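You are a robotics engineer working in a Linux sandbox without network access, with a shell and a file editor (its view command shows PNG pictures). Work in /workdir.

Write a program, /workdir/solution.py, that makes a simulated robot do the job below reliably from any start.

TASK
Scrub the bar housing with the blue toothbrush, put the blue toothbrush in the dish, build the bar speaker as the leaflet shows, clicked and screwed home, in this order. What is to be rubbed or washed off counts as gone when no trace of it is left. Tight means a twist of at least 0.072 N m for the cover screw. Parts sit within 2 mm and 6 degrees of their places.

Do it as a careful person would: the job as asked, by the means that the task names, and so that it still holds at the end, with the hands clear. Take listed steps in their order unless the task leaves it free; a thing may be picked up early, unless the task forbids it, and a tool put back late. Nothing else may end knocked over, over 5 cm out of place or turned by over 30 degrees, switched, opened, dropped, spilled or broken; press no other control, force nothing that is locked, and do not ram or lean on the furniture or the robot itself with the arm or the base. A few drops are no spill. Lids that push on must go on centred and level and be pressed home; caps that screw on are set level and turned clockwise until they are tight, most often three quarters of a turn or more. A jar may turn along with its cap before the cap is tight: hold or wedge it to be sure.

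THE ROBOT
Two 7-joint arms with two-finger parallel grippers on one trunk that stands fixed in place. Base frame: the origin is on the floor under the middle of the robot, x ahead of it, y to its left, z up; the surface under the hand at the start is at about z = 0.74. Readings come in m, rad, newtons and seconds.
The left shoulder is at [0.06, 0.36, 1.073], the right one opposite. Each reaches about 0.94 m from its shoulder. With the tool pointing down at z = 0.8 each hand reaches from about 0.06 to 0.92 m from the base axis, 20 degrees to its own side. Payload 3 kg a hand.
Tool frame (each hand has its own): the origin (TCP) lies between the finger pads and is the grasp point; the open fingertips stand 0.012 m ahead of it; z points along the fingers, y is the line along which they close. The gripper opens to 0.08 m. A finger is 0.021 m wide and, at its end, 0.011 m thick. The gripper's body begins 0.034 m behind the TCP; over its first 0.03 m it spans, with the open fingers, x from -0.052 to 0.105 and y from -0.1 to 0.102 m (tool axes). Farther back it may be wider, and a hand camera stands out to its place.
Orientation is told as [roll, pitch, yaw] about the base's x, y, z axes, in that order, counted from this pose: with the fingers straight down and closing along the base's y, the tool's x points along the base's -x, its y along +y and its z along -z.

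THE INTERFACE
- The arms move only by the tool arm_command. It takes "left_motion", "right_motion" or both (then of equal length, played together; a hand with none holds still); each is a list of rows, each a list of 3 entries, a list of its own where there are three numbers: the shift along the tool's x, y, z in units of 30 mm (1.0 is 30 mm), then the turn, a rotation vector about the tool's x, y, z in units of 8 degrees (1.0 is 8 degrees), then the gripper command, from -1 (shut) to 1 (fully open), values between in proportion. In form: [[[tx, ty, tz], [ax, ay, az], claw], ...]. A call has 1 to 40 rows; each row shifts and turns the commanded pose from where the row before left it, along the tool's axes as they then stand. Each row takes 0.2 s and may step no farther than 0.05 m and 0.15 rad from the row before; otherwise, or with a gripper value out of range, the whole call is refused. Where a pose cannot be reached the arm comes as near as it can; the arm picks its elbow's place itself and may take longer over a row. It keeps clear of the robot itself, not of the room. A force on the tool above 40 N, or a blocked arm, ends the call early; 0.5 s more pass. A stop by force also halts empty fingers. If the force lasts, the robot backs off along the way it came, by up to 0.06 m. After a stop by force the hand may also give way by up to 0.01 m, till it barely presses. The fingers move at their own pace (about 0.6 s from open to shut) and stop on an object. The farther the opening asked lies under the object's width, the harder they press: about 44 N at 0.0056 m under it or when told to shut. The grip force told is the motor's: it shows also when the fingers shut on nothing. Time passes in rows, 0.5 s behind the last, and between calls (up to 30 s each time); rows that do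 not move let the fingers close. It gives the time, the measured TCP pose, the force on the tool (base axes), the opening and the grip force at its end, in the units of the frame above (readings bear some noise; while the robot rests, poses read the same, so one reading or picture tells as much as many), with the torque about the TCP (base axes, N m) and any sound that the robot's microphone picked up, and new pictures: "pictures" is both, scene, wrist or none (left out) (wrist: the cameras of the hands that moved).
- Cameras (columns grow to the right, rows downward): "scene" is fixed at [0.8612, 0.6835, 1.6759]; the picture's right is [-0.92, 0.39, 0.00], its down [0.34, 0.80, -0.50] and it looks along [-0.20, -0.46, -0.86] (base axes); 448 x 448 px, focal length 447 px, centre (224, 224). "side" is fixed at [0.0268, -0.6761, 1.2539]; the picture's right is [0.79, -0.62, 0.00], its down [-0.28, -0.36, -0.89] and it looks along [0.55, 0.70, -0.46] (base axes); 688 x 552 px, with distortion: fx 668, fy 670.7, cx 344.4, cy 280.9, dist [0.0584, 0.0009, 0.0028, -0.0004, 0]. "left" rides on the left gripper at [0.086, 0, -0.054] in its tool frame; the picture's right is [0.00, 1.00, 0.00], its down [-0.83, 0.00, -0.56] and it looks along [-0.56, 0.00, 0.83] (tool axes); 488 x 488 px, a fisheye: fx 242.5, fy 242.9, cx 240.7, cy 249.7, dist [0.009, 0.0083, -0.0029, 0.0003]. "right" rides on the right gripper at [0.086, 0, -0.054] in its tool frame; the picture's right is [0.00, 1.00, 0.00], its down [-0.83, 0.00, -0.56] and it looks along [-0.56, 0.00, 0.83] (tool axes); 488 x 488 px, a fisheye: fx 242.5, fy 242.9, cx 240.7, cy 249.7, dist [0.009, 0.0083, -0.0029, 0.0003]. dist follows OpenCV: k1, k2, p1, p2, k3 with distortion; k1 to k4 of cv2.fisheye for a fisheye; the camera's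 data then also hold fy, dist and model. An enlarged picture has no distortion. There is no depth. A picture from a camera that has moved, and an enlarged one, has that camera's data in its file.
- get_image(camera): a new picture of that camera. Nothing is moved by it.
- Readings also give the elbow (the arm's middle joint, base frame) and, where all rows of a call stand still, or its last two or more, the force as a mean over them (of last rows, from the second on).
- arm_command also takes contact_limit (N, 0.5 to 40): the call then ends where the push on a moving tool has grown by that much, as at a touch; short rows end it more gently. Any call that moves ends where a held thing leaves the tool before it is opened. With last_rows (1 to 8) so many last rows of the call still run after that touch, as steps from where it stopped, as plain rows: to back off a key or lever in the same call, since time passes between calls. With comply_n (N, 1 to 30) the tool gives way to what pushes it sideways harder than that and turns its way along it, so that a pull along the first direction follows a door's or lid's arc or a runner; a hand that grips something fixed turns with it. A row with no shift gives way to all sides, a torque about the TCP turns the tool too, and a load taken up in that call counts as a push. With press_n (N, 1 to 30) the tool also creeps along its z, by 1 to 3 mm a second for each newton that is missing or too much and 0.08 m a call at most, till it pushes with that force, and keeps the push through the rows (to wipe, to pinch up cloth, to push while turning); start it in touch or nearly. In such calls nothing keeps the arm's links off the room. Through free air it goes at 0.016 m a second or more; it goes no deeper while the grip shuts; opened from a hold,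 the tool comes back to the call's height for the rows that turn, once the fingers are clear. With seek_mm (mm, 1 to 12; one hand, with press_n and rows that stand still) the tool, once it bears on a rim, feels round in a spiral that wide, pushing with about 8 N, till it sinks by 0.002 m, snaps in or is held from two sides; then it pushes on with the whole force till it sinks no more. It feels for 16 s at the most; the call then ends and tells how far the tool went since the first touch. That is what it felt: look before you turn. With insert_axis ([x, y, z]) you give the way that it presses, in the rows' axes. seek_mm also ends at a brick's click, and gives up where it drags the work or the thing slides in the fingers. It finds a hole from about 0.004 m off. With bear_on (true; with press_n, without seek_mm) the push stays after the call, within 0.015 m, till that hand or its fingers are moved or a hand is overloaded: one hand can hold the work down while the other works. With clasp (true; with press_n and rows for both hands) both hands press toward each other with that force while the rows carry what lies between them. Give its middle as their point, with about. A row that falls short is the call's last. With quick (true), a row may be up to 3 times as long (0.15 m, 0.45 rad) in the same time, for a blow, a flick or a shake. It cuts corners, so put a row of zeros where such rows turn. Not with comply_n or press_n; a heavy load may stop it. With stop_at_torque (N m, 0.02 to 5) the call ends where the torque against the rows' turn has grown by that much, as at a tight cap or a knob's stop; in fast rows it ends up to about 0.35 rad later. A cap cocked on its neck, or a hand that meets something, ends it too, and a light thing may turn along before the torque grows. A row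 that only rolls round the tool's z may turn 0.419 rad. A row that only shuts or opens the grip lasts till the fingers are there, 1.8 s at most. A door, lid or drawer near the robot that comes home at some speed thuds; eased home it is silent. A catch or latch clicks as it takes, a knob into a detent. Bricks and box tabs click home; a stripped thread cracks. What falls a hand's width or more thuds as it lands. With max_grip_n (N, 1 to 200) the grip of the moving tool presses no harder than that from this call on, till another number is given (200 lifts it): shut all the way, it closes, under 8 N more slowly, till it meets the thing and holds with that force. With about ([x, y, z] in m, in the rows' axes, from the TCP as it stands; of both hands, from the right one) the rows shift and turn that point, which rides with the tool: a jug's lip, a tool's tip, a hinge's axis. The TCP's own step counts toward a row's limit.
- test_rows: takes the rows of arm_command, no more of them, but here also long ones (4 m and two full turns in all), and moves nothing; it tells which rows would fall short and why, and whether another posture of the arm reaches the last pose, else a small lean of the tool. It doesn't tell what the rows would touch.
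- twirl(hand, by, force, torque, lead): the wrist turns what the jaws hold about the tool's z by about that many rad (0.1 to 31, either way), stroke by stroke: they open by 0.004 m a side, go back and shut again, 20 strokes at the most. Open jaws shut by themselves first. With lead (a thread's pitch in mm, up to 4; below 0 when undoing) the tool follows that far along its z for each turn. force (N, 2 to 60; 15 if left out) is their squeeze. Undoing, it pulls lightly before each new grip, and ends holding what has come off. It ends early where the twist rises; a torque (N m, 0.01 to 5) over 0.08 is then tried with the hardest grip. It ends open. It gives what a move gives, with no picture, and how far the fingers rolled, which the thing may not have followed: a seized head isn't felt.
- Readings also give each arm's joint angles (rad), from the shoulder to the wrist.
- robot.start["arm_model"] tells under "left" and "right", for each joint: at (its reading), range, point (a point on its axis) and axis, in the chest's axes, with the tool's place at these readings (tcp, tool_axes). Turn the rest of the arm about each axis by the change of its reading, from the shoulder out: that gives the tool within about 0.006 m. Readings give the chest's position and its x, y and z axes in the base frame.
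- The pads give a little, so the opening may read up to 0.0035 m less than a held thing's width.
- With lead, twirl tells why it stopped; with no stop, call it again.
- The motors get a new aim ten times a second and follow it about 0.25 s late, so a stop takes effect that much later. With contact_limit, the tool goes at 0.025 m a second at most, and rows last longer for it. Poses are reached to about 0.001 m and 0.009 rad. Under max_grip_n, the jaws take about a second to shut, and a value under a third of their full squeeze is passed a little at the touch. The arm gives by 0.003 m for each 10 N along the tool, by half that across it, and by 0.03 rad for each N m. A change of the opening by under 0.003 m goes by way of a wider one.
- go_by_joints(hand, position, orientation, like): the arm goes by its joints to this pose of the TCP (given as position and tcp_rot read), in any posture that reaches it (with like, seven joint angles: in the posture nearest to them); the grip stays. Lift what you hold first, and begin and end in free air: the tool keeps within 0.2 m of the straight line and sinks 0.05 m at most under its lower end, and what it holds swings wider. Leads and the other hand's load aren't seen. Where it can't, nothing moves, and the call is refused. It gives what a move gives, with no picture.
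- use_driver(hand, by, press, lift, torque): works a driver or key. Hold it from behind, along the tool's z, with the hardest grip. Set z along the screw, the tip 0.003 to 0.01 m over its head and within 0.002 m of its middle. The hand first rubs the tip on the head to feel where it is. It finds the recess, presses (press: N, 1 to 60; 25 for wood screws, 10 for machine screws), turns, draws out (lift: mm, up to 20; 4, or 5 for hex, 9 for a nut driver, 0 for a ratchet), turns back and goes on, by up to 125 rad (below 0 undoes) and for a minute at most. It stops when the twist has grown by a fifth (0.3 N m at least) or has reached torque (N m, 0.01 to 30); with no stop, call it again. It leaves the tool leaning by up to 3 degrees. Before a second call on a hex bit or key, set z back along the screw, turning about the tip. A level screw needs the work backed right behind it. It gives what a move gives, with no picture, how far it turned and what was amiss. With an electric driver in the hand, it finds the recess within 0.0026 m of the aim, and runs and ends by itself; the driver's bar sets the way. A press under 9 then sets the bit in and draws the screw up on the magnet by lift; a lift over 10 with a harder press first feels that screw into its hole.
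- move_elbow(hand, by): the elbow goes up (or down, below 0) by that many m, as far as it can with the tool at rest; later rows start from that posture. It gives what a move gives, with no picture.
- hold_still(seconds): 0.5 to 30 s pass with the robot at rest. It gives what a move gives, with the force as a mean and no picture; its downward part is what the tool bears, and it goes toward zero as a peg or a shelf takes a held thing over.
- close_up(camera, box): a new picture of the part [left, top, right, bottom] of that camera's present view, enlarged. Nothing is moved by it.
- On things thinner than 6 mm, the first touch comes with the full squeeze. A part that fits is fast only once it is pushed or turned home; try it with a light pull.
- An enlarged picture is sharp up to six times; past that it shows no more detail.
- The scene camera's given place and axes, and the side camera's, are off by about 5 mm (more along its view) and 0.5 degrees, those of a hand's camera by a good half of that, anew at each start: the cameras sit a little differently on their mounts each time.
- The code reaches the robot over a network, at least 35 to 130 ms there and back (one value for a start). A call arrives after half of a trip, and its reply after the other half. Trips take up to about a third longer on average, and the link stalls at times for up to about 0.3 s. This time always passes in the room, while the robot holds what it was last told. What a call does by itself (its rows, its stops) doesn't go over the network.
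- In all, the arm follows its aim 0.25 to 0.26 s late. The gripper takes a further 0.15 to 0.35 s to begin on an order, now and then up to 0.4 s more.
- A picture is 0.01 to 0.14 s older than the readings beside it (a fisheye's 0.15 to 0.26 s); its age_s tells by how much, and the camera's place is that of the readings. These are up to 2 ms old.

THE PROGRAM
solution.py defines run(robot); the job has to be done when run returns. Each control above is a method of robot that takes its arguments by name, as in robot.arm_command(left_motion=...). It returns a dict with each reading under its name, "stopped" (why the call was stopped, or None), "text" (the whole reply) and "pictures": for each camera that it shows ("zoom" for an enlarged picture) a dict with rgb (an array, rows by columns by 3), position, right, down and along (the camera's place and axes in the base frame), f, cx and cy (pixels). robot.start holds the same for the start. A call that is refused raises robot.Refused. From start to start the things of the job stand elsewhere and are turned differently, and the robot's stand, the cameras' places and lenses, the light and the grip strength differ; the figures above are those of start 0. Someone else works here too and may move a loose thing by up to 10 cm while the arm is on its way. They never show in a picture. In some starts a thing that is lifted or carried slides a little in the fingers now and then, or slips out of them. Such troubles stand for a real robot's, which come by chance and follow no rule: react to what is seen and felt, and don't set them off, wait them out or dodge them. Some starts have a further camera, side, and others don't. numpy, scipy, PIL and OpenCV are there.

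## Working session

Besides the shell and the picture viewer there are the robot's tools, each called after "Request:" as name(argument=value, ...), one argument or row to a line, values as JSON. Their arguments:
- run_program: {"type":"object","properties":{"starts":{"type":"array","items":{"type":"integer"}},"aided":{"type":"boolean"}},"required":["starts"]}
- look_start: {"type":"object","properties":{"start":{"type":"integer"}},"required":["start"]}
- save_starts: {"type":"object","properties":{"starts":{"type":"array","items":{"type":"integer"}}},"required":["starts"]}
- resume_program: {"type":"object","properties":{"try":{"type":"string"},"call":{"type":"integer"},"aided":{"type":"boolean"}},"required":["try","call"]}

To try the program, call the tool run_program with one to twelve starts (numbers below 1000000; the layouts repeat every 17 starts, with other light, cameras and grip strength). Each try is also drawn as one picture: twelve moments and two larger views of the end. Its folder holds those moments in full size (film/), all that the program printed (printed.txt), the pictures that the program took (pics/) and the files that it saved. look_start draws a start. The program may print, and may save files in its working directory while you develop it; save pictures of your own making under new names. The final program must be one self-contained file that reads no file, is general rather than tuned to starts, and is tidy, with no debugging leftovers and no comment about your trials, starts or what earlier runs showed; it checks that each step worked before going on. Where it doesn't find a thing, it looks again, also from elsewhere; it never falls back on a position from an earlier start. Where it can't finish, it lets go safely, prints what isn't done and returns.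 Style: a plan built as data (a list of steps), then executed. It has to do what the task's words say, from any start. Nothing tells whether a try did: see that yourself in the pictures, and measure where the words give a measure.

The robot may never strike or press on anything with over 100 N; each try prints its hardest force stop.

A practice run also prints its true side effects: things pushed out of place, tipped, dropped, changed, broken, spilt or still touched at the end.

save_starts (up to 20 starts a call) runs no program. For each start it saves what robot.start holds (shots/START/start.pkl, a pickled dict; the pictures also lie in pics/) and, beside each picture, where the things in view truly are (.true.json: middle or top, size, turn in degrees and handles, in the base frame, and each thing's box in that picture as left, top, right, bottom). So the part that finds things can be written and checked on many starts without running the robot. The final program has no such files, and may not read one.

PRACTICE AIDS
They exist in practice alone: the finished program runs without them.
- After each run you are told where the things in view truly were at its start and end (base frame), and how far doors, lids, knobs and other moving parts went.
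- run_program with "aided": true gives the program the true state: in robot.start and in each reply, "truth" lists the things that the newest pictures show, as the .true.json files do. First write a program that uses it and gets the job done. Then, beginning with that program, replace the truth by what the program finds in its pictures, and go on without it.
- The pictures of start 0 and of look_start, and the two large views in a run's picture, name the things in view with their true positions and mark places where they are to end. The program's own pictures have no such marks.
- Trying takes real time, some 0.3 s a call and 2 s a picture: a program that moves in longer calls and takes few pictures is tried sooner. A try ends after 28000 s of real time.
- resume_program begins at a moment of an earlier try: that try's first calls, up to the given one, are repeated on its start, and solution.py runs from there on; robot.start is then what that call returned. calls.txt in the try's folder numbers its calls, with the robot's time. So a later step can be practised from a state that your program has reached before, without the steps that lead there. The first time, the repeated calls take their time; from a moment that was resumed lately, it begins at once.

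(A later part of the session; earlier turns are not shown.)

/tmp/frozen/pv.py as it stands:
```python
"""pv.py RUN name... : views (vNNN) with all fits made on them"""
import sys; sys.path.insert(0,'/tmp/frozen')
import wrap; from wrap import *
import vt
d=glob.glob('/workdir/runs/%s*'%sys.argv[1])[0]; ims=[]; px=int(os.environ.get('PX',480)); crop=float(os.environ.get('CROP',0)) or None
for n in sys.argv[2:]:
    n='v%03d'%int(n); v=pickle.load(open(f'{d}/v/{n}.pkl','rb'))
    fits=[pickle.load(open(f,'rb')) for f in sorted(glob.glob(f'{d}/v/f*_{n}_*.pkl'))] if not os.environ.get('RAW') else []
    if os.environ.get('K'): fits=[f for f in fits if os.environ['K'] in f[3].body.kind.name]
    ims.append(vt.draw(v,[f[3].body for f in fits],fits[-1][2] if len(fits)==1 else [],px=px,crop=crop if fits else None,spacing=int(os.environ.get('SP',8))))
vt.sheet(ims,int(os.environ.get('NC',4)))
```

Request:
run_program(
  starts=[17,18,21],
  aided=true,
)

```text
start 17: the program ran to its end; ended at 714 s after 355 calls; force stops 0; side effects: bar brush is still touched; picture: runs/047_start17/film.png
truly, at the start (base frame, m): blue toothbrush middle [0.76, 0.229, 0.758], turned -90.0 degrees; bar housing middle [0.515, 0.07, 0.764], turned -90.0 degrees; bar dish top [0.775, -0.015, 0.744], turned -90.0 degrees; bar cover middle [0.659, 0.106, 0.754], turned -90.0 degrees; driver gasket middle [0.484, 0.464, 0.752], turned -92.0 degrees; bar driver middle [0.666, 0.408, 0.753], turned 30.0 degrees; bass tube middle [0.628, 0.512, 0.755], turned -124.0 degrees; driver gasket middle [0.48, 0.369, 0.752], turned -90.0 degrees; bar driver middle [0.724, 0.572, 0.753], turned 50.0 degrees; bass tube middle [0.783, 0.385, 0.755], turned 30.0 degrees; bar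 battery middle [0.553, -0.242, 0.749], turned -18.0 degrees; main board middle [0.446, -0.249, 0.754], turned 166.0 degrees; driver clamp middle [0.423, 0.151, 0.751], turned -94.0 degrees; rubber foot middle [0.526, -0.362, 0.747], turned -3.0 degrees; driver clamp middle [0.887, 0.376, 0.751], turned -130.0 degrees; rubber foot middle [0.481, -0.375, 0.747], turned -113.0 degrees
truly, at the end (base frame, m): blue toothbrush middle [0.427, 0.02, 0.808], turned 1.0 degrees; bar housing middle [0.514, 0.07, 0.764], turned -90.0 degrees; bar dish top [0.775, -0.015, 0.744], turned -90.0 degrees; bar cover middle [0.659, 0.106, 0.754], turned -90.0 degrees; driver gasket middle [0.484, 0.464, 0.752], turned -92.0 degrees; bar driver middle [0.666, 0.408, 0.753], turned 30.0 degrees; bass tube middle [0.628, 0.512, 0.755], turned -124.0 degrees; driver gasket middle [0.48, 0.369, 0.752], turned -90.0 degrees; bar driver middle [0.724, 0.572, 0.753], turned 50.0 degrees; bass tube middle [0.783, 0.385, 0.755], turned 30.0 degrees; bar battery middle [0.553, -0.242, 0.749], turned -18.0 degrees; main board middle [0.446, -0.249, 0.754], turned 166.0 degrees; driver clamp middle [0.423, 0.151, 0.751], turned -94.0 degrees; rubber foot middle [0.526, -0.362, 0.747], turned -3.0 degrees; driver clamp middle [0.887, 0.376, 0.751], turned -130.0 degrees; rubber foot middle [0.481, -0.375, 0.747], turned -113.0 degrees
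scrub the housing: some dirt is left
scrub the housing: the bristles do not find the floor
scrub the housing: the bristles do not find the floor
scrub the housing: the bristles do not find the floor
scrub the housing: the bristles do not find the floor
scrub the housing: the bristles do not find the floor
FAILED at 1 scrub the housing
calls 355 sim 713.7 real 1276

start 18: the program ran to its end; ended at 2074 s after 1002 calls; force stops 0; side effects: bar tools power is still touched; picture: runs/047_start18/film.png
truly, at the start (base frame, m): blue toothbrush middle [0.66, 0.229, 0.758], turned -90.0 degrees; bar housing middle [0.415, 0.07, 0.764], turned -90.0 degrees; bar dish top [0.675, -0.015, 0.744], turned -90.0 degrees; bar cover middle [0.57, 0.107, 0.754], turned -88.0 degrees; driver gasket middle [0.38, 0.464, 0.752], turned -95.0 degrees; bar driver middle [0.55, 0.426, 0.753], turned 97.0 degrees; bass tube middle [0.558, 0.347, 0.755], turned -127.0 degrees; driver gasket middle [0.38, 0.374, 0.752], turned -85.0 degrees; bar driver middle [0.762, 0.361, 0.753], turned 6.0 degrees; bass tube middle [0.695, 0.556, 0.755], turned -91.0 degrees; bar battery middle [0.434, -0.24, 0.749], turned 22.0 degrees; main board middle [0.354, -0.262, 0.755], turned -170.0 degrees; driver clamp middle [0.655, 0.458, 0.751], turned -80.0 degrees; rubber foot middle [0.436, -0.399, 0.747], turned -37.0 degrees; driver clamp middle [0.481, 0.538, 0.751], turned -124.0 degrees; rubber foot middle [0.592, -0.409, 0.747], turned 82.0 degrees
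truly, at the end (base frame, m): blue toothbrush middle [0.663, -0.014, 0.749], turned -91.0 degrees; bar housing middle [0.415, 0.069, 0.764], turned -90.0 degrees; bar dish top [0.67, -0.015, 0.744], turned -89.0 degrees; bar cover middle [0.415, 0.069, 0.785], turned -90.0 degrees; driver gasket middle [0.416, 0.187, 0.755], turned -138.0 degrees; bar driver middle [0.415, 0.186, 0.771], turned 90.0 degrees; bass tube middle [0.416, 0.249, 0.768], turned -171.0 degrees; driver gasket middle [0.414, -0.049, 0.755], turned -131.0 degrees; bar driver middle [0.414, -0.049, 0.771], turned -90.0 degrees; bass tube middle [0.791, 0.555, 0.755], turned -91.0 degrees; bar battery middle [0.415, 0.125, 0.762], turned 90.0 degrees; main board middle [0.415, 0.069, 0.773], turned -90.0 degrees; driver clamp middle [0.414, -0.049, 0.782], turned -90.0 degrees; rubber foot middle [0.436, -0.399, 0.747], turned -37.0 degrees; driver clamp middle [0.415, 0.187, 0.782], turned 90.0 degrees; rubber foot middle [0.592, -0.409, 0.747], turned 82.0 degrees
ss tube: the left arm did not get through: out of reach
fit the bass tube: the left arm did not get through: out of reach
fit the bass tube: the left arm did not get through: out of reach
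fit the bass tube: the left arm did not get through: out of reach
FAILED at 13 fit the bass tube
fit the cover: the left arm did not get through: out of reach
fit the cover: the left arm did not get through: out of reach
fit the cover: the cover is not to be seen
fit the cover: the left arm did not get through: out of reach
fit the cover: the cover is not to be seen
fit the cover: the cover is not to be seen
FAILED at 15 fit the cover
fit the rubber foot: the cover is missing
fit the rubber foot: the cover is missing
fit the rubber foot: the cover is missing
fit the rubber foot: the cover is missing
fit the rubber foot: the cover is missing
fit the rubber foot: the cover is missing
FAILED at 16 fit the rubber foot
fit the rubber foot: the cover is missing
fit the rubber foot: the cover is missing
fit the rubber foot: the cover is missing
fit the rubber foot: the cover is missing
fit the rubber foot: the cover is missing
fit the rubber foot: the cover is missing
FAILED at 17 fit the rubber foot
fit the screw: the cover is missing
fit the screw: the cover is missing
fit the screw: the cover is missing
fit the screw: the cover is missing
fit the screw: the cover is missing
fit the screw: the cover is missing
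FAILED at 18 fit the screw
fit the screw: the cover is missing
fit the screw: the cover is missing
fit the screw: the cover is missing
fit the screw: the cover is missing
fit the screw: the cover is missing
fit the screw: the cover is missing
FAILED at 19 fit the screw
fit the screw: the cover is missing
fit the screw: the cover is missing
fit the screw: the cover is missing
fit the screw: the cover is missing
fit the screw: the cover is missing
fit the screw: the cover is missing
FAILED at 20 fit the screw
fit the screw: the cover is missing
fit the screw: the cover is missing
fit the screw: the cover is missing
fit the screw: the cover is missing
fit the screw: the cover is missing
fit the screw: the cover is missing
FAILED at 21 fit the screw
tighten a cover screw: the cover is missing
tighten a cover screw: the cover is missing
tighten a cover screw: the cover is missing
tighten a cover screw: the cover is missing
tighten a cover screw: the cover is missing
tighten a cover screw: the cover is missing
FAILED at 22 tighten a cover screw
calls 1002 sim 2073.6 real 2871

start 21: the program ran to its end; ended at 513 s after 257 calls; force stops 0; side effects: bar brush is still touched; picture: runs/047_start21/film.png
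truly, at the start (base frame, m): blue toothbrush middle [0.66, 0.179, 0.758], turned -90.0 degrees; bar housing middle [0.415, 0.02, 0.764], turned -90.0 degrees; bar dish top [0.675, -0.065, 0.744], turned -90.0 degrees; bar cover middle [0.552, 0.0, 0.754], turned -95.0 degrees; driver gasket middle [0.371, 0.409, 0.752], turned -91.0 degrees; bar driver middle [0.524, 0.425, 0.753], turned -135.0 degrees; bass tube middle [0.515, 0.532, 0.755], turned 80.0 degrees; driver gasket middle [0.385, 0.32, 0.752], turned -90.0 degrees; bar driver middle [0.472, 0.3, 0.753], turned -32.0 degrees; bass tube middle [0.688, 0.445, 0.755], turned 155.0 degrees; bar battery middle [0.457, -0.395, 0.749], turned -61.0 degrees; main board middle [0.483, -0.308, 0.754], turned -61.0 degrees; driver clamp middle [0.658, 0.345, 0.751], turned 49.0 degrees; rubber foot middle [0.448, -0.472, 0.747], turned -130.0 degrees; driver clamp middle [0.554, 0.273, 0.751], turned -101.0 degrees; rubber foot middle [0.333, -0.229, 0.747], turned 106.0 degrees
truly, at the end (base frame, m): blue toothbrush middle [0.364, -0.033, 0.818], turned 0.0 degrees; bar housing middle [0.414, 0.02, 0.764], turned -90.0 degrees; bar dish top [0.675, -0.065, 0.744], turned -90.0 degrees; bar cover middle [0.552, 0.0, 0.754], turned -95.0 degrees; driver gasket middle [0.371, 0.409, 0.752], turned -91.0 degrees; bar driver middle [0.524, 0.425, 0.753], turned -135.0 degrees; bass tube middle [0.515, 0.532, 0.755], turned 80.0 degrees; driver gasket middle [0.385, 0.32, 0.752], turned -90.0 degrees; bar driver middle [0.472, 0.3, 0.753], turned -32.0 degrees; bass tube middle [0.688, 0.445, 0.755], turned 155.0 degrees; bar battery middle [0.457, -0.395, 0.749], turned -61.0 degrees; main board middle [0.483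, -0.308, 0.754], turned -61.0 degrees; driver clamp middle [0.658, 0.345, 0.751], turned 49.0 degrees; rubber foot middle [0.448, -0.472, 0.747], turned -130.0 degrees; driver clamp middle [0.554, 0.273, 0.751], turned -101.0 degrees; rubber foot middle [0.333, -0.229, 0.747], turned 106.0 degrees
scrub the housing: the bristles do not find the floor
scrub the housing: the bristles do not find the floor
scrub the housing: the bristles do not find the floor
scrub the housing: the bristles do not find the floor
scrub the housing: the bristles do not find the floor
scrub the housing: the bristles do not find the floor
FAILED at 1 scrub the housing
calls 257 sim 512.7 real 991
```

```bash
cd /workdir; ls runs | tail -3
```

```text
047_start17
047_start18
047_start21
```

```bash
cd /workdir; W=170 dev/lgm 047_start21 | awk '/STEP 1 /{f=1} f' | head -90
```

```text
 61 128 384 STEP 1 scrub the housing
 61 128 386 dirt 1317 [-29. -72. 12.7] [ 27. -36. 12.7]
 62 161 408 . arm l 12 [718.1 182.3 157.6] [-0.3 24.1 -0.2] F [ 0.1 -0.6 0.5] o79.9 
 64 163 412 pic v021 left
 64 163 413 search toothbrush | [660.2 179. 10. 0.1 0. 0.1] e0.84 c0.94 q0.75 v021
 64 163 414 grasp toothbrush left [ 0. 23.8 14.2 0. -20. -90. ] open 22 cost 6.9
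 65 167 416 . arm l 1 [718. 182.2 157.5] [-0.3 24.1 -0.2] F [ 0. -0.1 0.4] o22.7 
 66 170 419 . arm l 13 [659.7 200.7 65.4] [ -0.1 -19.7 -89.8] F [ 0. -0.4 -0.6] o22.7 
 68 172 422 pic v022 left
 68 172 424 fit toothbrush [660.2 179.3 11. 0.1 0. 0. ] d [-0. 0.3 1. 0. 0. -0.1] e0.79 c0.93 o0.93 n1396 v021 v022
 69 174 425 . arm l 1 [659.8 202.5 55.8] [ -0.2 -19.7 -89.7] F [ 0.1 -0.1 -0.2] o22.7 
 70 176 427 . arm l 7 conta=4 [659.7 202.1 26.1] [ -0.1 -19.7 -89.7] F [-0.2 -0.4 -0.1] o22.7 
 71 176 428 . arm l 1 [660.7 203.4 25.4] [ -0.1 -19.7 -89.7] F [-0.1 -0.9 -0.4] o22.7 
 72 177 430 . arm l 1 [660.8 203.4 25.3] [ -0.1 -19.8 -89.7] F [0.1 0. 0. ] o12.4 
 74 182 437 . arm l 16 [311.4 -32.6 128.4] [-0.1 17.2 -0.1] F [ 0.1 0.3 -0.8] o12.4 
 75 183 439 . arm l 1 conta=6 [312. -32.3 123.4] [-0.1 17.3 -0.1] F [-0.4 0.1 -0.5] o12.4 
 77 185 443 pic v023 left
 77 185 443 fit toothbrush [323.4 -32.2 97.9 35.1 0.4 89.9] d [ 0.8 0.2 0.4 -0.3 -2. 0. ] e0.56 c0.86 o1.00 n515 v023
 77 185 443 fit housing [415. 20.3 0. -0.1 -0. 0.1] d [-0.1 0.3 -0. 0. 0. 0.1] e0.48 c0.83 o1.00 n2405 v023
 78 186 445 . arm l 2 [312.4 -32.6 123.6] [-0.1 19.2 -0.1] F [0. 0.4 0.2] o12.4 
 79 188 448 . arm l 5 conta=3 [311.3 -30.3 99.8] [-0.1 19.2 -0.1] F [0.5 0. 0.5] o12.4 TOUCH
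 79 188 448 SETBACK the bristles do not find the floor
 80 190 450 . arm l 5 [312.3 -32.6 125.3] [ 0.6 19. 0.1] F [ 0.4 0.3 -0.5] o12.4 
 81 191 451 . arm l 1 conta=6 [312. -31.9 123.1] [ 0.6 19. 0.1] F [-0.3 0.3 -0.5] o12.4 
 83 192 456 pic v024 left
 83 192 456 fit toothbrush [322.8 -31.3 97.3 36.6 -0.4 90.2] d [ 0.1 0.2 0. 0. -0.2 0.2] e0.55 c0.85 o1.00 n515 v024
 83 192 456 fit housing [415.3 20.1 0. -0.1 -0. 0.1] d [ 0.3 -0.1 0. -0. 0. 0.1] e0.50 c0.83 o1.00 n1780 v024
 84 194 458 . arm l 2 [312.4 -32.6 123.9] [ 0.4 19.5 0. ] F [ 0.7 0. -0.2] o12.4 
 85 196 460 . arm l 5 conta=3 [313.2 -31.4 100.8] [ 0.4 19.4 0. ] F [ 0.2 -0.4 0.5] o12.1 
 86 197 462 . arm l 7 conta=2 [313.2 -31.3 100.5] [ 0.4 19.4 0.1] F [-0.4 0.3 0.9] o12.1 TOUCH
 87 204 476 . arm l 36 press=2 [312.6 -31.5 95.8] [ 0.4 19.3 0. ] F [ 0. -1.2 0.2] o12.1 
 88 205 478 . arm l 1 [313. -31. 117.] [ 0.4 19.4 0. ] F [ 0.3 -0.8 0. ] o12.1 
 89 207 480 . arm l 5 [312.6 -32.1 126.1] [ 0.4 19.4 0. ] F [0. 0.4 0.6] o12.1 
 90 208 482 . arm l 1 conta=6 [312.1 -32.5 123.8] [ 0.4 19.4 0.1] F [-0.3 -1.3 0.1] o12.1 
 92 209 486 pic v025 left
 92 209 486 fit toothbrush [322.5 -32. 97.8 36.6 -0.5 90.2] d [ 0.1 0.1 0.1 0.3 -0.5 0.1] e0.64 c0.81 o1.00 n510 v025
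 92 209 487 fit housing [414.5 20.2 0. -0.1 -0. 0.1] d [-0.7 0. -0. 0. 0. -0. ] e0.49 c0.86 o1.00 n1835 v025
 93 211 489 . arm l 2 [311.3 -33.1 123.7] [-0.3 19.7 -0.2] F [ 0.1 -0.6 -0.1] o12.1 
 94 213 491 . arm l 5 conta=3 [311.8 -30.9 99.3] [-0.3 19.7 -0.2] F [ 0.2 -0.3 -0.2] o12.1 
 95 214 494 . arm l 6 conta=2 [312.3 -32.1 96.5] [-0.3 19.7 -0.2] F [-0.4 -0.3 1. ] o12.1 TOUCH
 96 222 507 . arm l 36 press=2 [311.6 -32.2 92.8] [-0.3 19.5 -0.2] F [-1.6 0. 2.9] o12.1 
 97 223 509 . arm l 1 [312.2 -33. 110.8] [-0.3 19.7 -0.2] F [-0.5 0.6 -0.3] o12.1 
 98 224 512 . arm l 5 [331.9 -32.6 128.7] [ 0. 20.3 -0.1] F [-0.7 0.6 -1.1] o12.1 
 99 225 513 . arm l 1 conta=6 [331.5 -31.5 124.8] [ 0. 20.3 -0.1] F [-0.1 -0.1 0.2] o12.1 
 101 227 517 pic v026 left
 101 227 518 fit toothbrush [342.6 -31.1 99.3 35.3 -0.2 90.2] d [ 0.9 0.1 0.5 0.1 -2.2 -0. ] e0.67 c0.74 o1.00 n525 v026
 101 227 518 fit housing [414.8 20.3 0. -0.1 -0. -0. ] d [ 0.2 0.1 -0. 0. 0. -0.1] e0.47 c0.88 o1.00 n2675 v026
 102 228 520 . arm l 2 [330.7 -31.8 124.8] [-0.2 22.2 -0.3] F [ 0.6 -1. -0.7] o12.1 
 103 230 523 . arm l 5 conta=3 [330.4 -31. 100.5] [-0.2 22.2 -0.3] F [ 0.4 -0.3 0. ] o12.1 
 104 231 525 . arm l 7 conta=2 [330.9 -31.8 96.6] [-0.2 22.1 -0.3] F [0.1 0.4 1. ] o12.1 TOUCH
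 105 239 539 . arm l 36 press=2 [330.6 -32. 92.1] [-0.2 22.1 -0.3] F [-0.9 0. 1.2] o12.1 
 106 240 541 . arm l 1 [330. -33.6 111.7] [-0.2 22.2 -0.3] F [-0.2 0.7 -0.5] o12.1 
 107 242 543 . arm l 5 [331.7 -32. 126.5] [-0.2 22.2 -0.3] F [ 0.3 -0.4 -0.1] o12.1 
 108 242 545 . arm l 1 conta=6 [330.8 -32.5 123.4] [-0.2 22.2 -0.3] F [-0.6 -0.6 -0.7] o12.1 
 110 244 548 pic v027 left
 110 244 549 fit toothbrush [342.4 -32.1 98.3 34. -0. 90.2] d [ 1.2 0.1 0.7 0. -3.1 0. ] e0.64 c0.76 o1.00 n540 v027
 110 244 549 fit housing [414.8 20.1 0. -0.1 -0. 0. ] d [-0. -0.2 -0. 0. 0. 0. ] e0.47 c0.87 o1.00 n2635 v027
 111 246 551 . arm l 2 [330.9 -32.3 123.5] [-0.7 25.5 -0.5] F [-0.1 0.2 -0.3] o12.1 
 112 247 554 . arm l 5 conta=3 [332.3 -30.2 101.1] [-0.7 25.4 -0.5] F [0. 0. 0.5] o12.1 
 113 249 556 . arm l 7 conta=2 [331.2 -31. 97.1] [-0.6 25.4 -0.5] F [-0.8 0. 1.3] o12.1 TOUCH
 114 256 568 . arm l 36 press=2 [331.1 -31. 93.2] [-0.1 25.5 -0.3] F [0.3 0.6 0.1] o12.1 
 115 257 570 . arm l 1 [329.8 -30. 112.3] [-0.1 25.6 -0.3] F [ 0.2 -0.1 -0.5] o12.1 
 116 259 573 . arm l 5 [350.6 -33.2 123.7] [-0.4 25. -0.4] F [ 0. -0.3 0.2] o12.1 
 118 261 577 pic v028 left
 118 261 578 fit toothbrush [361.9 -32.9 98.5 34.4 0.1 90.1] d [ 1. -0. 0.6 0. -2.5 0. ] e0.62 c0.78 o1.00 n550 v028
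 118 261 578 fit housing [414.8 20.1 0. -0.1 -0. 0. ] d [ 0.1 -0. -0. 0. 0. 0. ] e0.53 c0.90 o1.00 n3015 v028
 119 262 580 . arm l 2 [350.3 -32.5 124. ] [-0.6 27.6 -0.6] F [ 0.5 -0.3 1.3] o12.1 
 120 264 582 . arm l 5 conta=3 [351.4 -32.4 100.6] [-0.7 27.6 -0.6] F [ 0. 0.4 -0.8] o12.1 
 121 265 585 . arm l 7 conta=2 [351.2 -32.3 96.4] [-0.6 27.5 -0.6] F [ 0.2 -1.3 0.9] o12.1 TOUCH
 122 273 597 . arm l 36 press=2 [350.5 -31.9 90.4] [-0.7 27.4 -0.6] F [-0.5 -0.1 2.1] o12.1 
 123 274 599 . arm l 1 [351.1 -32.4 109.4] [-0.6 27.6 -0.6] F [ 0.1 -0.3 -0.4] o12.1 
 124 276 602 . arm l 5 [351.3 -31.9 124.6] [-0.1 27.8 -0.3] F [-0.1 -0.7 -0.4] o12.1 
 126 277 606 pic v029 left
 126 277 606 fit toothbrush [361.8 -31.5 99.1 36.2 -0.2 89.9] d [ 0.4 -0.2 0.2 0. -0.9 -0.2] e0.53 c0.69 o1.00 n505 v029
 126 277 606 fit housing [414.9 20. 0. -0.1 -0. 0. ] d [ 0.1 -0.1 -0. 0. 0. 0. ] e0.51 c0.84 o1.00 n2845 v029
 127 279 608 . arm l 2 [351.5 -31.7 124.5] [-0.5 28.7 -0.5] F [ 0.6 -0.4 -0.3] o12.1 
 128 280 611 . arm l 5 conta=3 [349.8 -31.7 98.7] [-0.5 28.7 -0.6] F [-0.4 -0.4 0.4] o12.1 
 129 282 613 . arm l 6 conta=2 [349.9 -32.7 92.6] [-0.5 28.7 -0.5] F [-1.1 0.1 1.2] o12.1 TOUCH
 130 290 627 . arm l 36 press=2 [349.9 -31.6 88.9] [-0.5 28.6 -0.5] F [ 0.6 -0.3 -0.4] o12.1 
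 131 291 629 . arm l 1 [349.6 -30.9 108.6] [-0.5 28.7 -0.5] F [-0.2 -0.6 -0.2] o12.1 
 132 293 632 . arm l 7 [432.7 -89.9 166. ] [-0.5 28.7 -0.5] F [ 0.1 -0.3 -0.3] o12.1 
 134 295 636 pic v030 left
 135 296 638 . arm l 5 [429.6 24.3 162.3] [-0.2 28.8 -0.3] F [ 0.3 -0.3 -0.4] o12.1 
 137 298 642 pic v031 left
 137 298 642 dirt 444 [-14. -72. 12.7] [ 14. -52. 12.7]
 138 300 646 . arm l 5 [313. -33.1 124.4] [-0.2 28.8 -0.3] F [ 0.5 -0.5 -0.4] o12.1 
 139 301 647 . arm l 1 conta=6 [312.6 -32.1 123.5] [-0.2 28.8 -0.3] F [ 0. -0.1 -0.7] o12.1 
 141 303 650 pic v032 left
 141 303 651 fit toothbrush [325.4 -31.9 100.1 32.4 -0.1 89.9] d [ 2.7 0.1 2.2 -0.1 -4.8 -0.1] e0.72 c0.65 o0.70 n455 v032
 141 303 651 fit housing [415. 20.3 0. -0.1 -0. 0. ] d [ 0.1 0.3 -0. 0. -0. -0. ] e0.54 c0.79 o1.00 n1250 v032
```

```bash
cd /workdir; W=170 dev/lg 047_start17 | awk '/STEP 1 /{f=1} f' | head -120; cat dev/lg dev/lgm
```

```text
  61  138  367 STEP 1 scrub the housing
  61  138  371   dirt 1331 [-29.  -72.   12.7] [ 27.  -36.   12.7]
  64  173  402   search toothbrush | [760.4 229.    9.3   0.1   0.    0. ] e0.84 c0.95 q0.76 v021
  64  173  403   grasp toothbrush left [ -1.2  23.4  17.7  10.  -12.  -90. ] open 22 cost 17.9
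  68  184  416   fit toothbrush [760.3 228.8   9.2  -0.2   0.    0.1] d [-0.2 -0.2 -0.1 -0.3  0.   0. ] e0.76 c0.94 o0.93 n1440  v021 v022
  76  199  435   fit toothbrush [422.2  20.2  98.1  36.9  -3.6  89.4] d [ 0.3  1.3  0.   3.7 -0.3 -0.3] e0.64 c0.64 o1.00 n575  v023
  76  199  436   fit housing [515.5  69.7   0.    0.    0.    0.2] d [ 0.5 -0.2  0.  -0.  -0.   0.2] e0.56 c0.81 o1.00 n1825  v023
  85  216  465   fit toothbrush [424.5  19.6  98.   34.3  -2.8  88.1] d [ 1.3  0.6  0.5  2.5 -2.9 -2.2] e0.65 c0.64 o1.00 n530  v024
  85  216  465   fit housing [515.3  69.8   0.    0.    0.    0.2] d [-0.1  0.2  0.  -0.   0.  -0. ] e0.54 c0.81 o1.00 n1735  v024
  94  234  495   fit toothbrush [442.2  18.7  98.6  35.2  -0.2  90. ] d [ 0.8 -0.   0.3  0.  -1.9 -0.1] e0.63 c0.74 o1.00 n525  v025
  94  234  495   fit housing [515.4  69.8   0.    0.    0.    0.1] d [ 0.1 -0.   0.  -0.   0.  -0.1] e0.55 c0.75 o1.00 n2110  v025
 103  252  525   fit toothbrush [443.1  18.3  97.8  36.2  -0.   90. ] d [ 0.4 -0.   0.1 -0.  -0.8 -0.1] e0.65 c0.69 o1.00 n520  v026
 103  252  525   fit housing [515.4  70.    0.    0.    0.    0.1] d [ 0.   0.1  0.  -0.  -0.  -0. ] e0.51 c0.81 o1.00 n1980  v026
 112  270  556   fit toothbrush [461.6  18.8  98.2  35.7  -0.1  90. ] d [ 0.7 -0.   0.3  0.1 -1.5 -0.1] e0.67 c0.72 o1.00 n535  v027
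 112  270  557   fit housing [515.3  69.9   0.    0.    0.    0. ] d [-0.1 -0.1  0.  -0.  -0.  -0. ] e0.57 c0.84 o1.00 n2680  v027
 121  288  586   fit toothbrush [461.7  19.6  98.5  36.7  -2.6  88.1] d [ 0.4  0.7  0.1  2.5 -0.6 -2. ] e0.67 c0.68 o1.00 n500  v028
 121  288  586   fit housing [515.8  69.8   0.    0.    0.    0. ] d [ 0.4 -0.1  0.  -0.  -0.  -0. ] e0.58 c0.83 o1.00 n2515  v028
 132  308  622   dirt 469 [-14.  -73.   12.7] [ 14.  -52.   12.7]
 136  313  631   fit toothbrush [425.   18.8  97.6  35.2  -0.1  90. ] d [ 0.8  0.   0.3  0.2 -1.8 -0.1] e0.69 c0.65 o1.00 n495  v031
 136  313  631   fit housing [515.8  70.    0.    0.    0.    0. ] d [-0.   0.2  0.  -0.   0.  -0. ] e0.56 c0.82 o1.00 n1265  v031
 145  331  658   fit toothbrush [425.6  18.7 100.2  34.1  -0.4  89.8] d [ 1.8  0.   1.5  0.4 -2.9 -0.2] e0.74 c0.62 o0.70 n465  v032
 145  331  658   fit housing [515.6  69.8   0.    0.    0.    0. ] d [-0.2 -0.2  0.  -0.   0.   0. ] e0.58 c0.79 o1.00 n1280  v032
 154  348  685   fit toothbrush [443.8  18.4  98.8  34.3   0.   90.2] d [ 1.   0.   0.6  0.1 -2.5 -0. ] e0.73 c0.64 o1.00 n425  v033
 154  348  685   fit housing [515.3  70.    0.    0.    0.    0. ] d [-0.3  0.2  0.  -0.   0.   0. ] e0.53 c0.87 o1.00 n1560  v033
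 163  366  713   fit toothbrush [442.8  19.   97.6  35.8   0.1  90.2] d [ 0.6  0.   0.3  0.  -1.4 -0. ] e0.75 c0.65 o1.00 n420  v034
 163  366  713   fit housing [515.2  69.9   0.    0.    0.    0. ] d [-0.1 -0.1 -0.   0.  -0.  -0. ] e0.56 c0.86 o1.00 n1290  v034
 172  384  743   fit toothbrush [461.8  18.1  98.1  36.   -0.   90.1] d [ 0.5 -0.   0.3  0.  -1.2  0. ] e0.73 c0.56 o1.00 n405  v035
 172  384  743   fit housing [515.4  69.9   0.    0.    0.   -0. ] d [ 0.3  0.   0.  -0.   0.  -0.1] e0.56 c0.95 o1.00 n1690  v035
 181  401  774   fit toothbrush [461.6  19.2  98.5  36.4  -0.1  90.1] d [ 0.5  0.   0.3  0.  -1.2  0. ] e0.70 c0.60 o1.00 n390  v036
 181  401  774   fit housing [515.3  70.    0.    0.    0.   -0.1] d [-0.1  0.   0.  -0.   0.  -0. ] e0.56 c0.94 o1.00 n1575  v036
 192  422  808   dirt 449 [-14.  -73.   12.7] [ 14.  -52.   12.7]
 196  427  817   fit toothbrush [424.2  19.3  97.6  35.8   0.1  90. ] d [ 0.5  0.   0.3  0.  -1.2 -0. ] e0.74 c0.59 o1.00 n390  v039
 196  427  817   fit housing [515.2  70.    0.    0.    0.   -0. ] d [-0.1  0.   0.  -0.   0.   0. ] e0.58 c0.70 o1.00 n765  v039
 205  444  845   fit toothbrush [423.8  20.1  97.6  35.9   0.1  90. ] d [ 0.4 -0.   0.2  0.  -0.9 -0. ] e0.73 c0.62 o1.00 n385  v040
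 205  444  845   fit housing [515.2  69.9   0.    0.    0.   -0.1] d [ 0.  -0.1  0.  -0.   0.  -0. ] e0.59 c0.71 o1.00 n740  v040
 214  462  873   fit toothbrush [441.7  18.3  98.7  36.1   0.   90. ] d [ 0.3  0.   0.1 -0.  -0.6  0. ] e0.76 c0.62 o1.00 n375  v041
 214  462  873   fit housing [515.   69.8   0.    0.    0.   -0.2] d [-0.2 -0.2  0.  -0.   0.  -0.1] e0.59 c0.77 o1.00 n1050  v041
 223  479  902   fit toothbrush [441.4  19.   98.   36.4  -0.2  89.5] d [ 0.4  0.   0.2 -0.  -0.9  0. ] e0.76 c0.63 o1.00 n370  v042
 223  479  902   fit housing [514.7  69.7   0.    0.    0.   -0.1] d [-0.3 -0.1  0.  -0.   0.   0. ] e0.60 c0.76 o1.00 n920  v042
 232  497  930   fit toothbrush [460.5  18.1  97.8  36.5   0.1  90. ] d [ 0.3 -0.   0.2  0.  -0.8  0. ] e0.76 c0.57 o1.00 n360  v043
 232  497  930   fit housing [514.7  70.    0.    0.    0.   -0.2] d [ 0.   0.3 -0.   0.   0.  -0. ] e0.61 c0.96 o1.00 n1405  v043
 241  514  955   fit toothbrush [459.9  19.3  98.2  36.7  -0.1  90. ] d [ 0.2  0.   0.1  0.1 -0.5  0. ] e0.76 c0.61 o1.00 n360  v044
 241  514  955   fit housing [515.   69.8   0.    0.    0.   -0.2] d [ 0.3 -0.2 -0.   0.   0.   0. ] e0.62 c0.92 o1.00 n1330  v044
 252  535  990   dirt 436 [-14.  -73.   12.7] [ 13.  -52.   12.7]
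 256  540  998   fit toothbrush [423.   19.4  99.   36.7   0.2  89.6] d [ 0.2 -0.1  0.1 -0.1 -0.5 -0.2] e0.67 c0.55 o1.00 n365  v047
 256  540  998   fit housing [515.   70.1   0.    0.    0.   -0.1] d [ 0.   0.3  0.  -0.   0.   0. ] e0.58 c0.79 o1.00 n640  v047
 265  558 1030   fit toothbrush [423.1  19.2  98.   36.6   0.1  89.7] d [ 0.2  0.   0.2 -0.  -0.7  0. ] e0.65 c0.59 o1.00 n365  v048
 265  558 1030   fit housing [515.1  69.8   0.    0.    0.   -0.1] d [ 0.1 -0.3  0.  -0.   0.  -0. ] e0.56 c0.77 o1.00 n620  v048
 274  575 1059   fit toothbrush [442.2  17.9  98.8  36.2   0.1  89.8] d [ 0.3  0.   0.2  0.1 -0.9  0.1] e0.71 c0.55 o1.00 n380  v049
 274  575 1059   fit housing [515.   69.8   0.    0.    0.   -0.2] d [-0.1 -0.   0.  -0.   0.  -0.1] e0.61 c0.84 o1.00 n865  v049
 283  592 1083   fit toothbrush [442.   19.4  98.   35.9   0.3  89.8] d [ 0.3  0.   0.2  0.  -0.8  0. ] e0.69 c0.51 o1.00 n385  v050
 283  592 1083   fit housing [514.9  69.9   0.    0.    0.   -0.2] d [-0.1  0.1  0.  -0.   0.   0. ] e0.62 c0.82 o1.00 n825  v050
 291  609 1110   fit toothbrush [461.   18.1  99.5  36.3  -0.3  90. ] d [ 0.4  0.1  0.2  0.1 -1.   0.2] e0.71 c0.58 o1.00 n395  v051
 291  609 1110   fit housing [514.7  69.8   0.    0.    0.   -0.1] d [-0.2 -0.1  0.   0.   0.   0. ] e0.64 c0.95 o1.00 n1260  v051
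 300  627 1142   fit toothbrush [460.8  18.8  98.   36.4  -0.2  90.3] d [ 0.3  0.2  0.2  0.2 -0.9  0.3] e0.59 c0.50 o1.00 n380  v052
 300  627 1142   fit housing [515.   69.9   0.    0.    0.   -0.1] d [ 0.3  0.1  0.  -0.   0.   0. ] e0.61 c0.92 o1.00 n1165  v052
 311  648 1178   dirt 431 [-14.  -73.   12.7] [ 13.  -52.   12.7]
 311  648 1178 SETBACK some dirt is left
 315  653 1187   fit toothbrush [422.7  18.9  97.4  36.6   0.5  89.3] d [ 0.2 -0.5  0.1 -0.4 -0.5 -0.7] e0.55 c0.54 o1.00 n375  v055
 315  653 1187   fit housing [515.4  69.9   0.    0.    0.   -0.3] d [ 0.4  0.   0.   0.   0.  -0.1] e0.48 c0.62 o1.00 n420  v055
 324  671 1215   fit toothbrush [422.7  19.3  98.2  36.8   0.4  89.4] d [ 0.1 -0.1  0.1 -0.3 -0.4 -0.3] e0.47 c0.53 o1.00 n375  v056
 324  671 1215   fit housing [515.4  69.9   0.    0.    0.   -0.3] d [-0. -0.  0. -0.  0. -0.] e0.47 c0.56 o1.00 n415  v056
 327  676 1221 SETBACK the bristles do not find the floor
 331  680 1227   fit toothbrush [422.5  19.6  97.9  36.6  -0.   89.4] d [ 0.1  0.   0.1 -0.  -0.3 -0. ] e0.48 c0.49 o1.00 n375  v057
 331  680 1228   fit housing [515.4  69.9   0.    0.    0.   -0.3] d [-0.   0.1 -0.   0.  -0.  -0. ] e0.48 c0.50 o1.00 n400  v057
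 334  686 1235 SETBACK the bristles do not find the floor
 338  690 1242   fit toothbrush [422.4  18.6  97.5  36.8   0.1  89.5] d [ 0.1  0.1  0.1  0.  -0.3  0.1] e0.47 c0.50 o1.00 n375  v058
 338  690 1242   fit housing [515.7  69.9   0.    0.    0.   -0.3] d [ 0.3 -0.   0.  -0.   0.   0. ] e0.42 c0.56 o1.00 n335  v058
 341  695 1248 SETBACK the bristles do not find the floor
 345  699 1255   fit toothbrush [423.3  18.9  98.6  36.5   0.1  89.5] d [ 0.1 -0.   0.1  0.  -0.3 -0. ] e0.46 c0.53 o1.00 n375  v059
 345  699 1255   fit housing [515.3  69.9   0.    0.    0.   -0.3] d [-0.4 -0.  -0.  -0.  -0.  -0. ] e0.48 c0.53 o1.00 n415  v059
 348  704 1262 SETBACK the bristles do not find the floor
 352  709 1269   fit toothbrush [423.   20.3  98.6  36.7  -0.1  89.6] d [ 0.1  0.   0.1  0.  -0.3  0. ] e0.50 c0.53 o1.00 n380  v060
 352  709 1269   fit housing [515.7  69.9   0.    0.    0.   -0.4] d [ 0.4 -0.   0.   0.   0.  -0.1] e0.42 c0.56 o1.00 n320  v060
 355  714 1276 SETBACK the bristles do not find the floor
#!/bin/bash
# lg RUN [from-step [to-step]] : log without the move lines ; lgm with
f=$(ls -d /workdir/runs/$1*)/log.txt
awk -v a=${2:-0} -v b=${3:-99} '/ STEP /{s=$5} s>=a && s<=b' $f | grep -v "   \. " | grep -v "  pic " | cut -c1-${W:-210}
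#!/bin/bash
f=$(ls -d /workdir/runs/$1*)/log.txt
awk -v a=${2:-0} -v b=${3:-99} '/ STEP /{s=$5} s>=a && s<=b' $f | tr -s ' ' | cut -c1-${W:-210}
```

```bash
cd /workdir; cat dev/pv.py | head -40; RAW=1 NC=3 PX=450 python3 dev/pv.py 047_start21 17 30 31 23 29 32
```

```text
"""pv.py RUN name... : views (vNNN) with all fits made on them"""
import sys; sys.path.insert(0,'/workdir/dev')
import wrap; from wrap import *
import vt
d=glob.glob('/workdir/runs/%s*'%sys.argv[1])[0]; ims=[]; px=int(os.environ.get('PX',480)); crop=float(os.environ.get('CROP',0)) or None
for n in sys.argv[2:]:
    n='v%03d'%int(n); v=pickle.load(open(f'{d}/v/{n}.pkl','rb'))
    fits=[pickle.load(open(f,'rb')) for f in sorted(glob.glob(f'{d}/v/f*_{n}_*.pkl'))] if not os.environ.get('RAW') else []
    if os.environ.get('K'): fits=[f for f in fits if os.environ['K'] in f[3].body.kind.name]
    ims.append(vt.draw(v,[f[3].body for f in fits],fits[-1][2] if len(fits)==1 else [],px=px,crop=crop if fits else None,spacing=int(os.environ.get('SP',8))))
vt.sheet(ims,int(os.environ.get('NC',4)))
```

View /tmp/a.png

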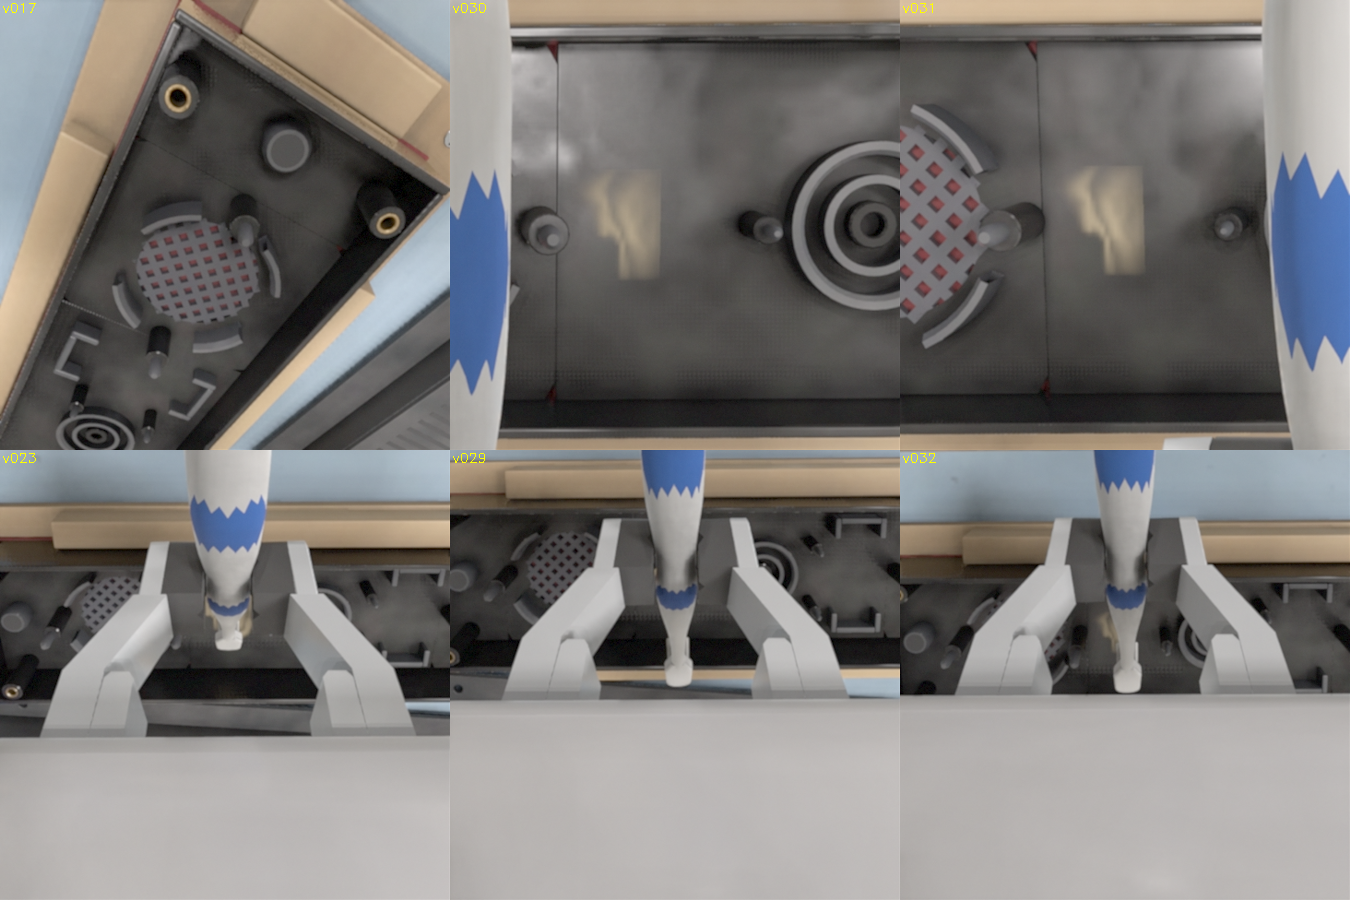

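```bash
cd /workdir; W=150 dev/lg 047_start18 1 2 | grep -v "fit housing" | head -70; RAW=1 NC=3 PX=450 python3 dev/pv.py 047_start21 15 16 19 20 13 14
```

```text
  61  130  382 STEP 1 scrub the housing
  61  130  384   dirt 1333 [-28.  -72.   12.7] [ 28.  -35.   12.7]
  64  165  411   search toothbrush | [660.2 228.9   8.9   0.1   0.    0. ] e0.84 c0.96 q0.76 v021
  64  165  412   grasp toothbrush left [  0.   22.4  14.5   0.   -4.  -90. ] open 22 cost 3.8
  68  174  422   fit toothbrush [660.1 229.   10.1   0.4   0.    0. ] d [-0.1  0.2  1.2  0.3  0.  -0. ] e0.81 c0.94 o0.93 n1435  v021 v022
  76  186  439   fit toothbrush [323.1  19.2  97.7  36.5  -0.1  89.8] d [ 0.1  0.1  0.2  0.  -0.6 -0. ] e0.72 c0.68 o1.00 n435  v023
  85  203  468   fit toothbrush [323.3  19.4  99.1  35.5  -0.2  89.8] d [ 0.4  0.1  0.3  0.1 -1.4 -0. ] e0.74 c0.69 o1.00 n430  v024
  94  220  499   fit toothbrush [343.5  19.6  97.7  34.7  -0.4  90. ] d [ 0.7  0.1  0.5  0.1 -2.  -0. ] e0.74 c0.67 o1.00 n380  v025
 103  238  529   fit toothbrush [342.1  18.9  98.   35.6  -0.6  89.9] d [ 0.5  0.   0.3  0.1 -1.4 -0.1] e0.79 c0.71 o1.00 n350  v026
 112  255  559   fit toothbrush [361.4  19.1  98.4  36.   -0.4  89.9] d [ 0.4  0.1  0.3  0.1 -1.2 -0.1] e0.80 c0.73 o1.00 n320  v027
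 121  272  587   fit toothbrush [361.1  19.3  97.6  36.3  -0.3  89.8] d [ 0.3  0.   0.2  0.1 -0.9 -0.1] e0.81 c0.80 o1.00 n325  v028
 132  292  624   dirt 455 [-14.  -73.   12.7] [ 14.  -52.   12.7]
 136  297  633   fit toothbrush [323.5  19.   98.4  36.5  -0.3  89.9] d [ 0.2  0.   0.1  0.1 -0.6 -0.1] e0.83 c0.77 o1.00 n330  v031
 145  314  659   fit toothbrush [323.8  19.6  97.6  36.6  -0.1  89.9] d [ 0.1  0.   0.1  0.1 -0.5 -0.1] e0.83 c0.76 o1.00 n330  v032
 154  331  686   fit toothbrush [342.7  19.9  98.   36.5   0.1  90.3] d [ 0.1  0.   0.1  0.1 -0.4 -0. ] e0.82 c0.76 o1.00 n320  v033
 163  348  714   fit toothbrush [342.1  19.6  97.8  36.3  -0.4  89.7] d [ 0.1  0.   0.1  0.1 -0.5 -0.1] e0.83 c0.74 o1.00 n315  v034
 172  365  744   fit toothbrush [361.1  19.5  98.2  36.6   0.1  90.2] d [ 0.1  0.   0.1  0.1 -0.5 -0. ] e0.80 c0.75 o1.00 n315  v035
 181  382  774   fit toothbrush [361.3  18.9  98.   36.3  -0.3  89.7] d [ 0.2  0.   0.1  0.  -0.6 -0. ] e0.82 c0.76 o1.00 n320  v036
 192  402  808   dirt 439 [-14.  -72.   12.7] [ 14.  -52.   12.7]
 196  407  816   fit toothbrush [323.5  19.1  96.8  36.9  -0.1  89.9] d [ 0.  -0.   0.1 -0.  -0.2 -0.1] e0.78 c0.77 o1.00 n320  v039
 198  410  821 SETBACK the bristles do not find the floor
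 202  414  829   fit toothbrush [323.1  19.8  98.4  36.9  -0.1  90.4] d [-0. -0.  0.  0. -0. -0.] e0.79 c0.78 o1.00 n310  v040
 211  431  857   fit toothbrush [323.4  18.9  96.9  37.2   0.1  89.9] d [ 0.   0.   0.1  0.  -0.2 -0. ] e0.78 c0.80 o1.00 n305  v041
 220  448  885   fit toothbrush [342.6  19.5  97.3  37.1  -0.3  90.3] d [ 0.   0.   0.1  0.  -0.2  0. ] e0.83 c0.77 o1.00 n315  v042
 229  465  913   fit toothbrush [342.   19.8  98.   36.5   0.1  89.8] d [ 0.1  0.   0.1  0.  -0.3 -0. ] e0.83 c0.79 o1.00 n295  v043
 238  482  940   fit toothbrush [361.6  18.9  98.1  36.6  -0.1  89.7] d [ 0.1  0.   0.1  0.  -0.3  0. ] e0.82 c0.76 o1.00 n295  v044
 247  499  964   fit toothbrush [361.6  18.8  98.3  36.7  -0.2  90.2] d [ 0.   0.   0.1  0.  -0.2 -0. ] e0.81 c0.77 o1.00 n295  v045
 258  519  993   dirt 0
 258  519  993 STEP 2 put the toothbrush in the dish
 262  530 1010   search dish | [675.8 -14.9  -0.   -0.   -0.    0. ] e0.84 c0.99 q0.83 v048
 267  546 1037   fit toothbrush [665.8 -15.5  21.5  -0.1   0.   -0.2] d [ 0.2 -0.   0.  -0.1  0.1  0.1] e0.69 c0.91 o1.00 n355  v049
 267  546 1037   fit dish [674.7 -14.9  -0.   -0.   -0.    0. ] d [-1.1 -0.  -0.  -0.   0.  -0. ] e0.81 c0.91 o1.00 n325  v049
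 275  563 1054   search dish | [670.2 -14.3  -0.   -0.   -0.    1. ] e0.83 c0.98 q0.81 v050
```

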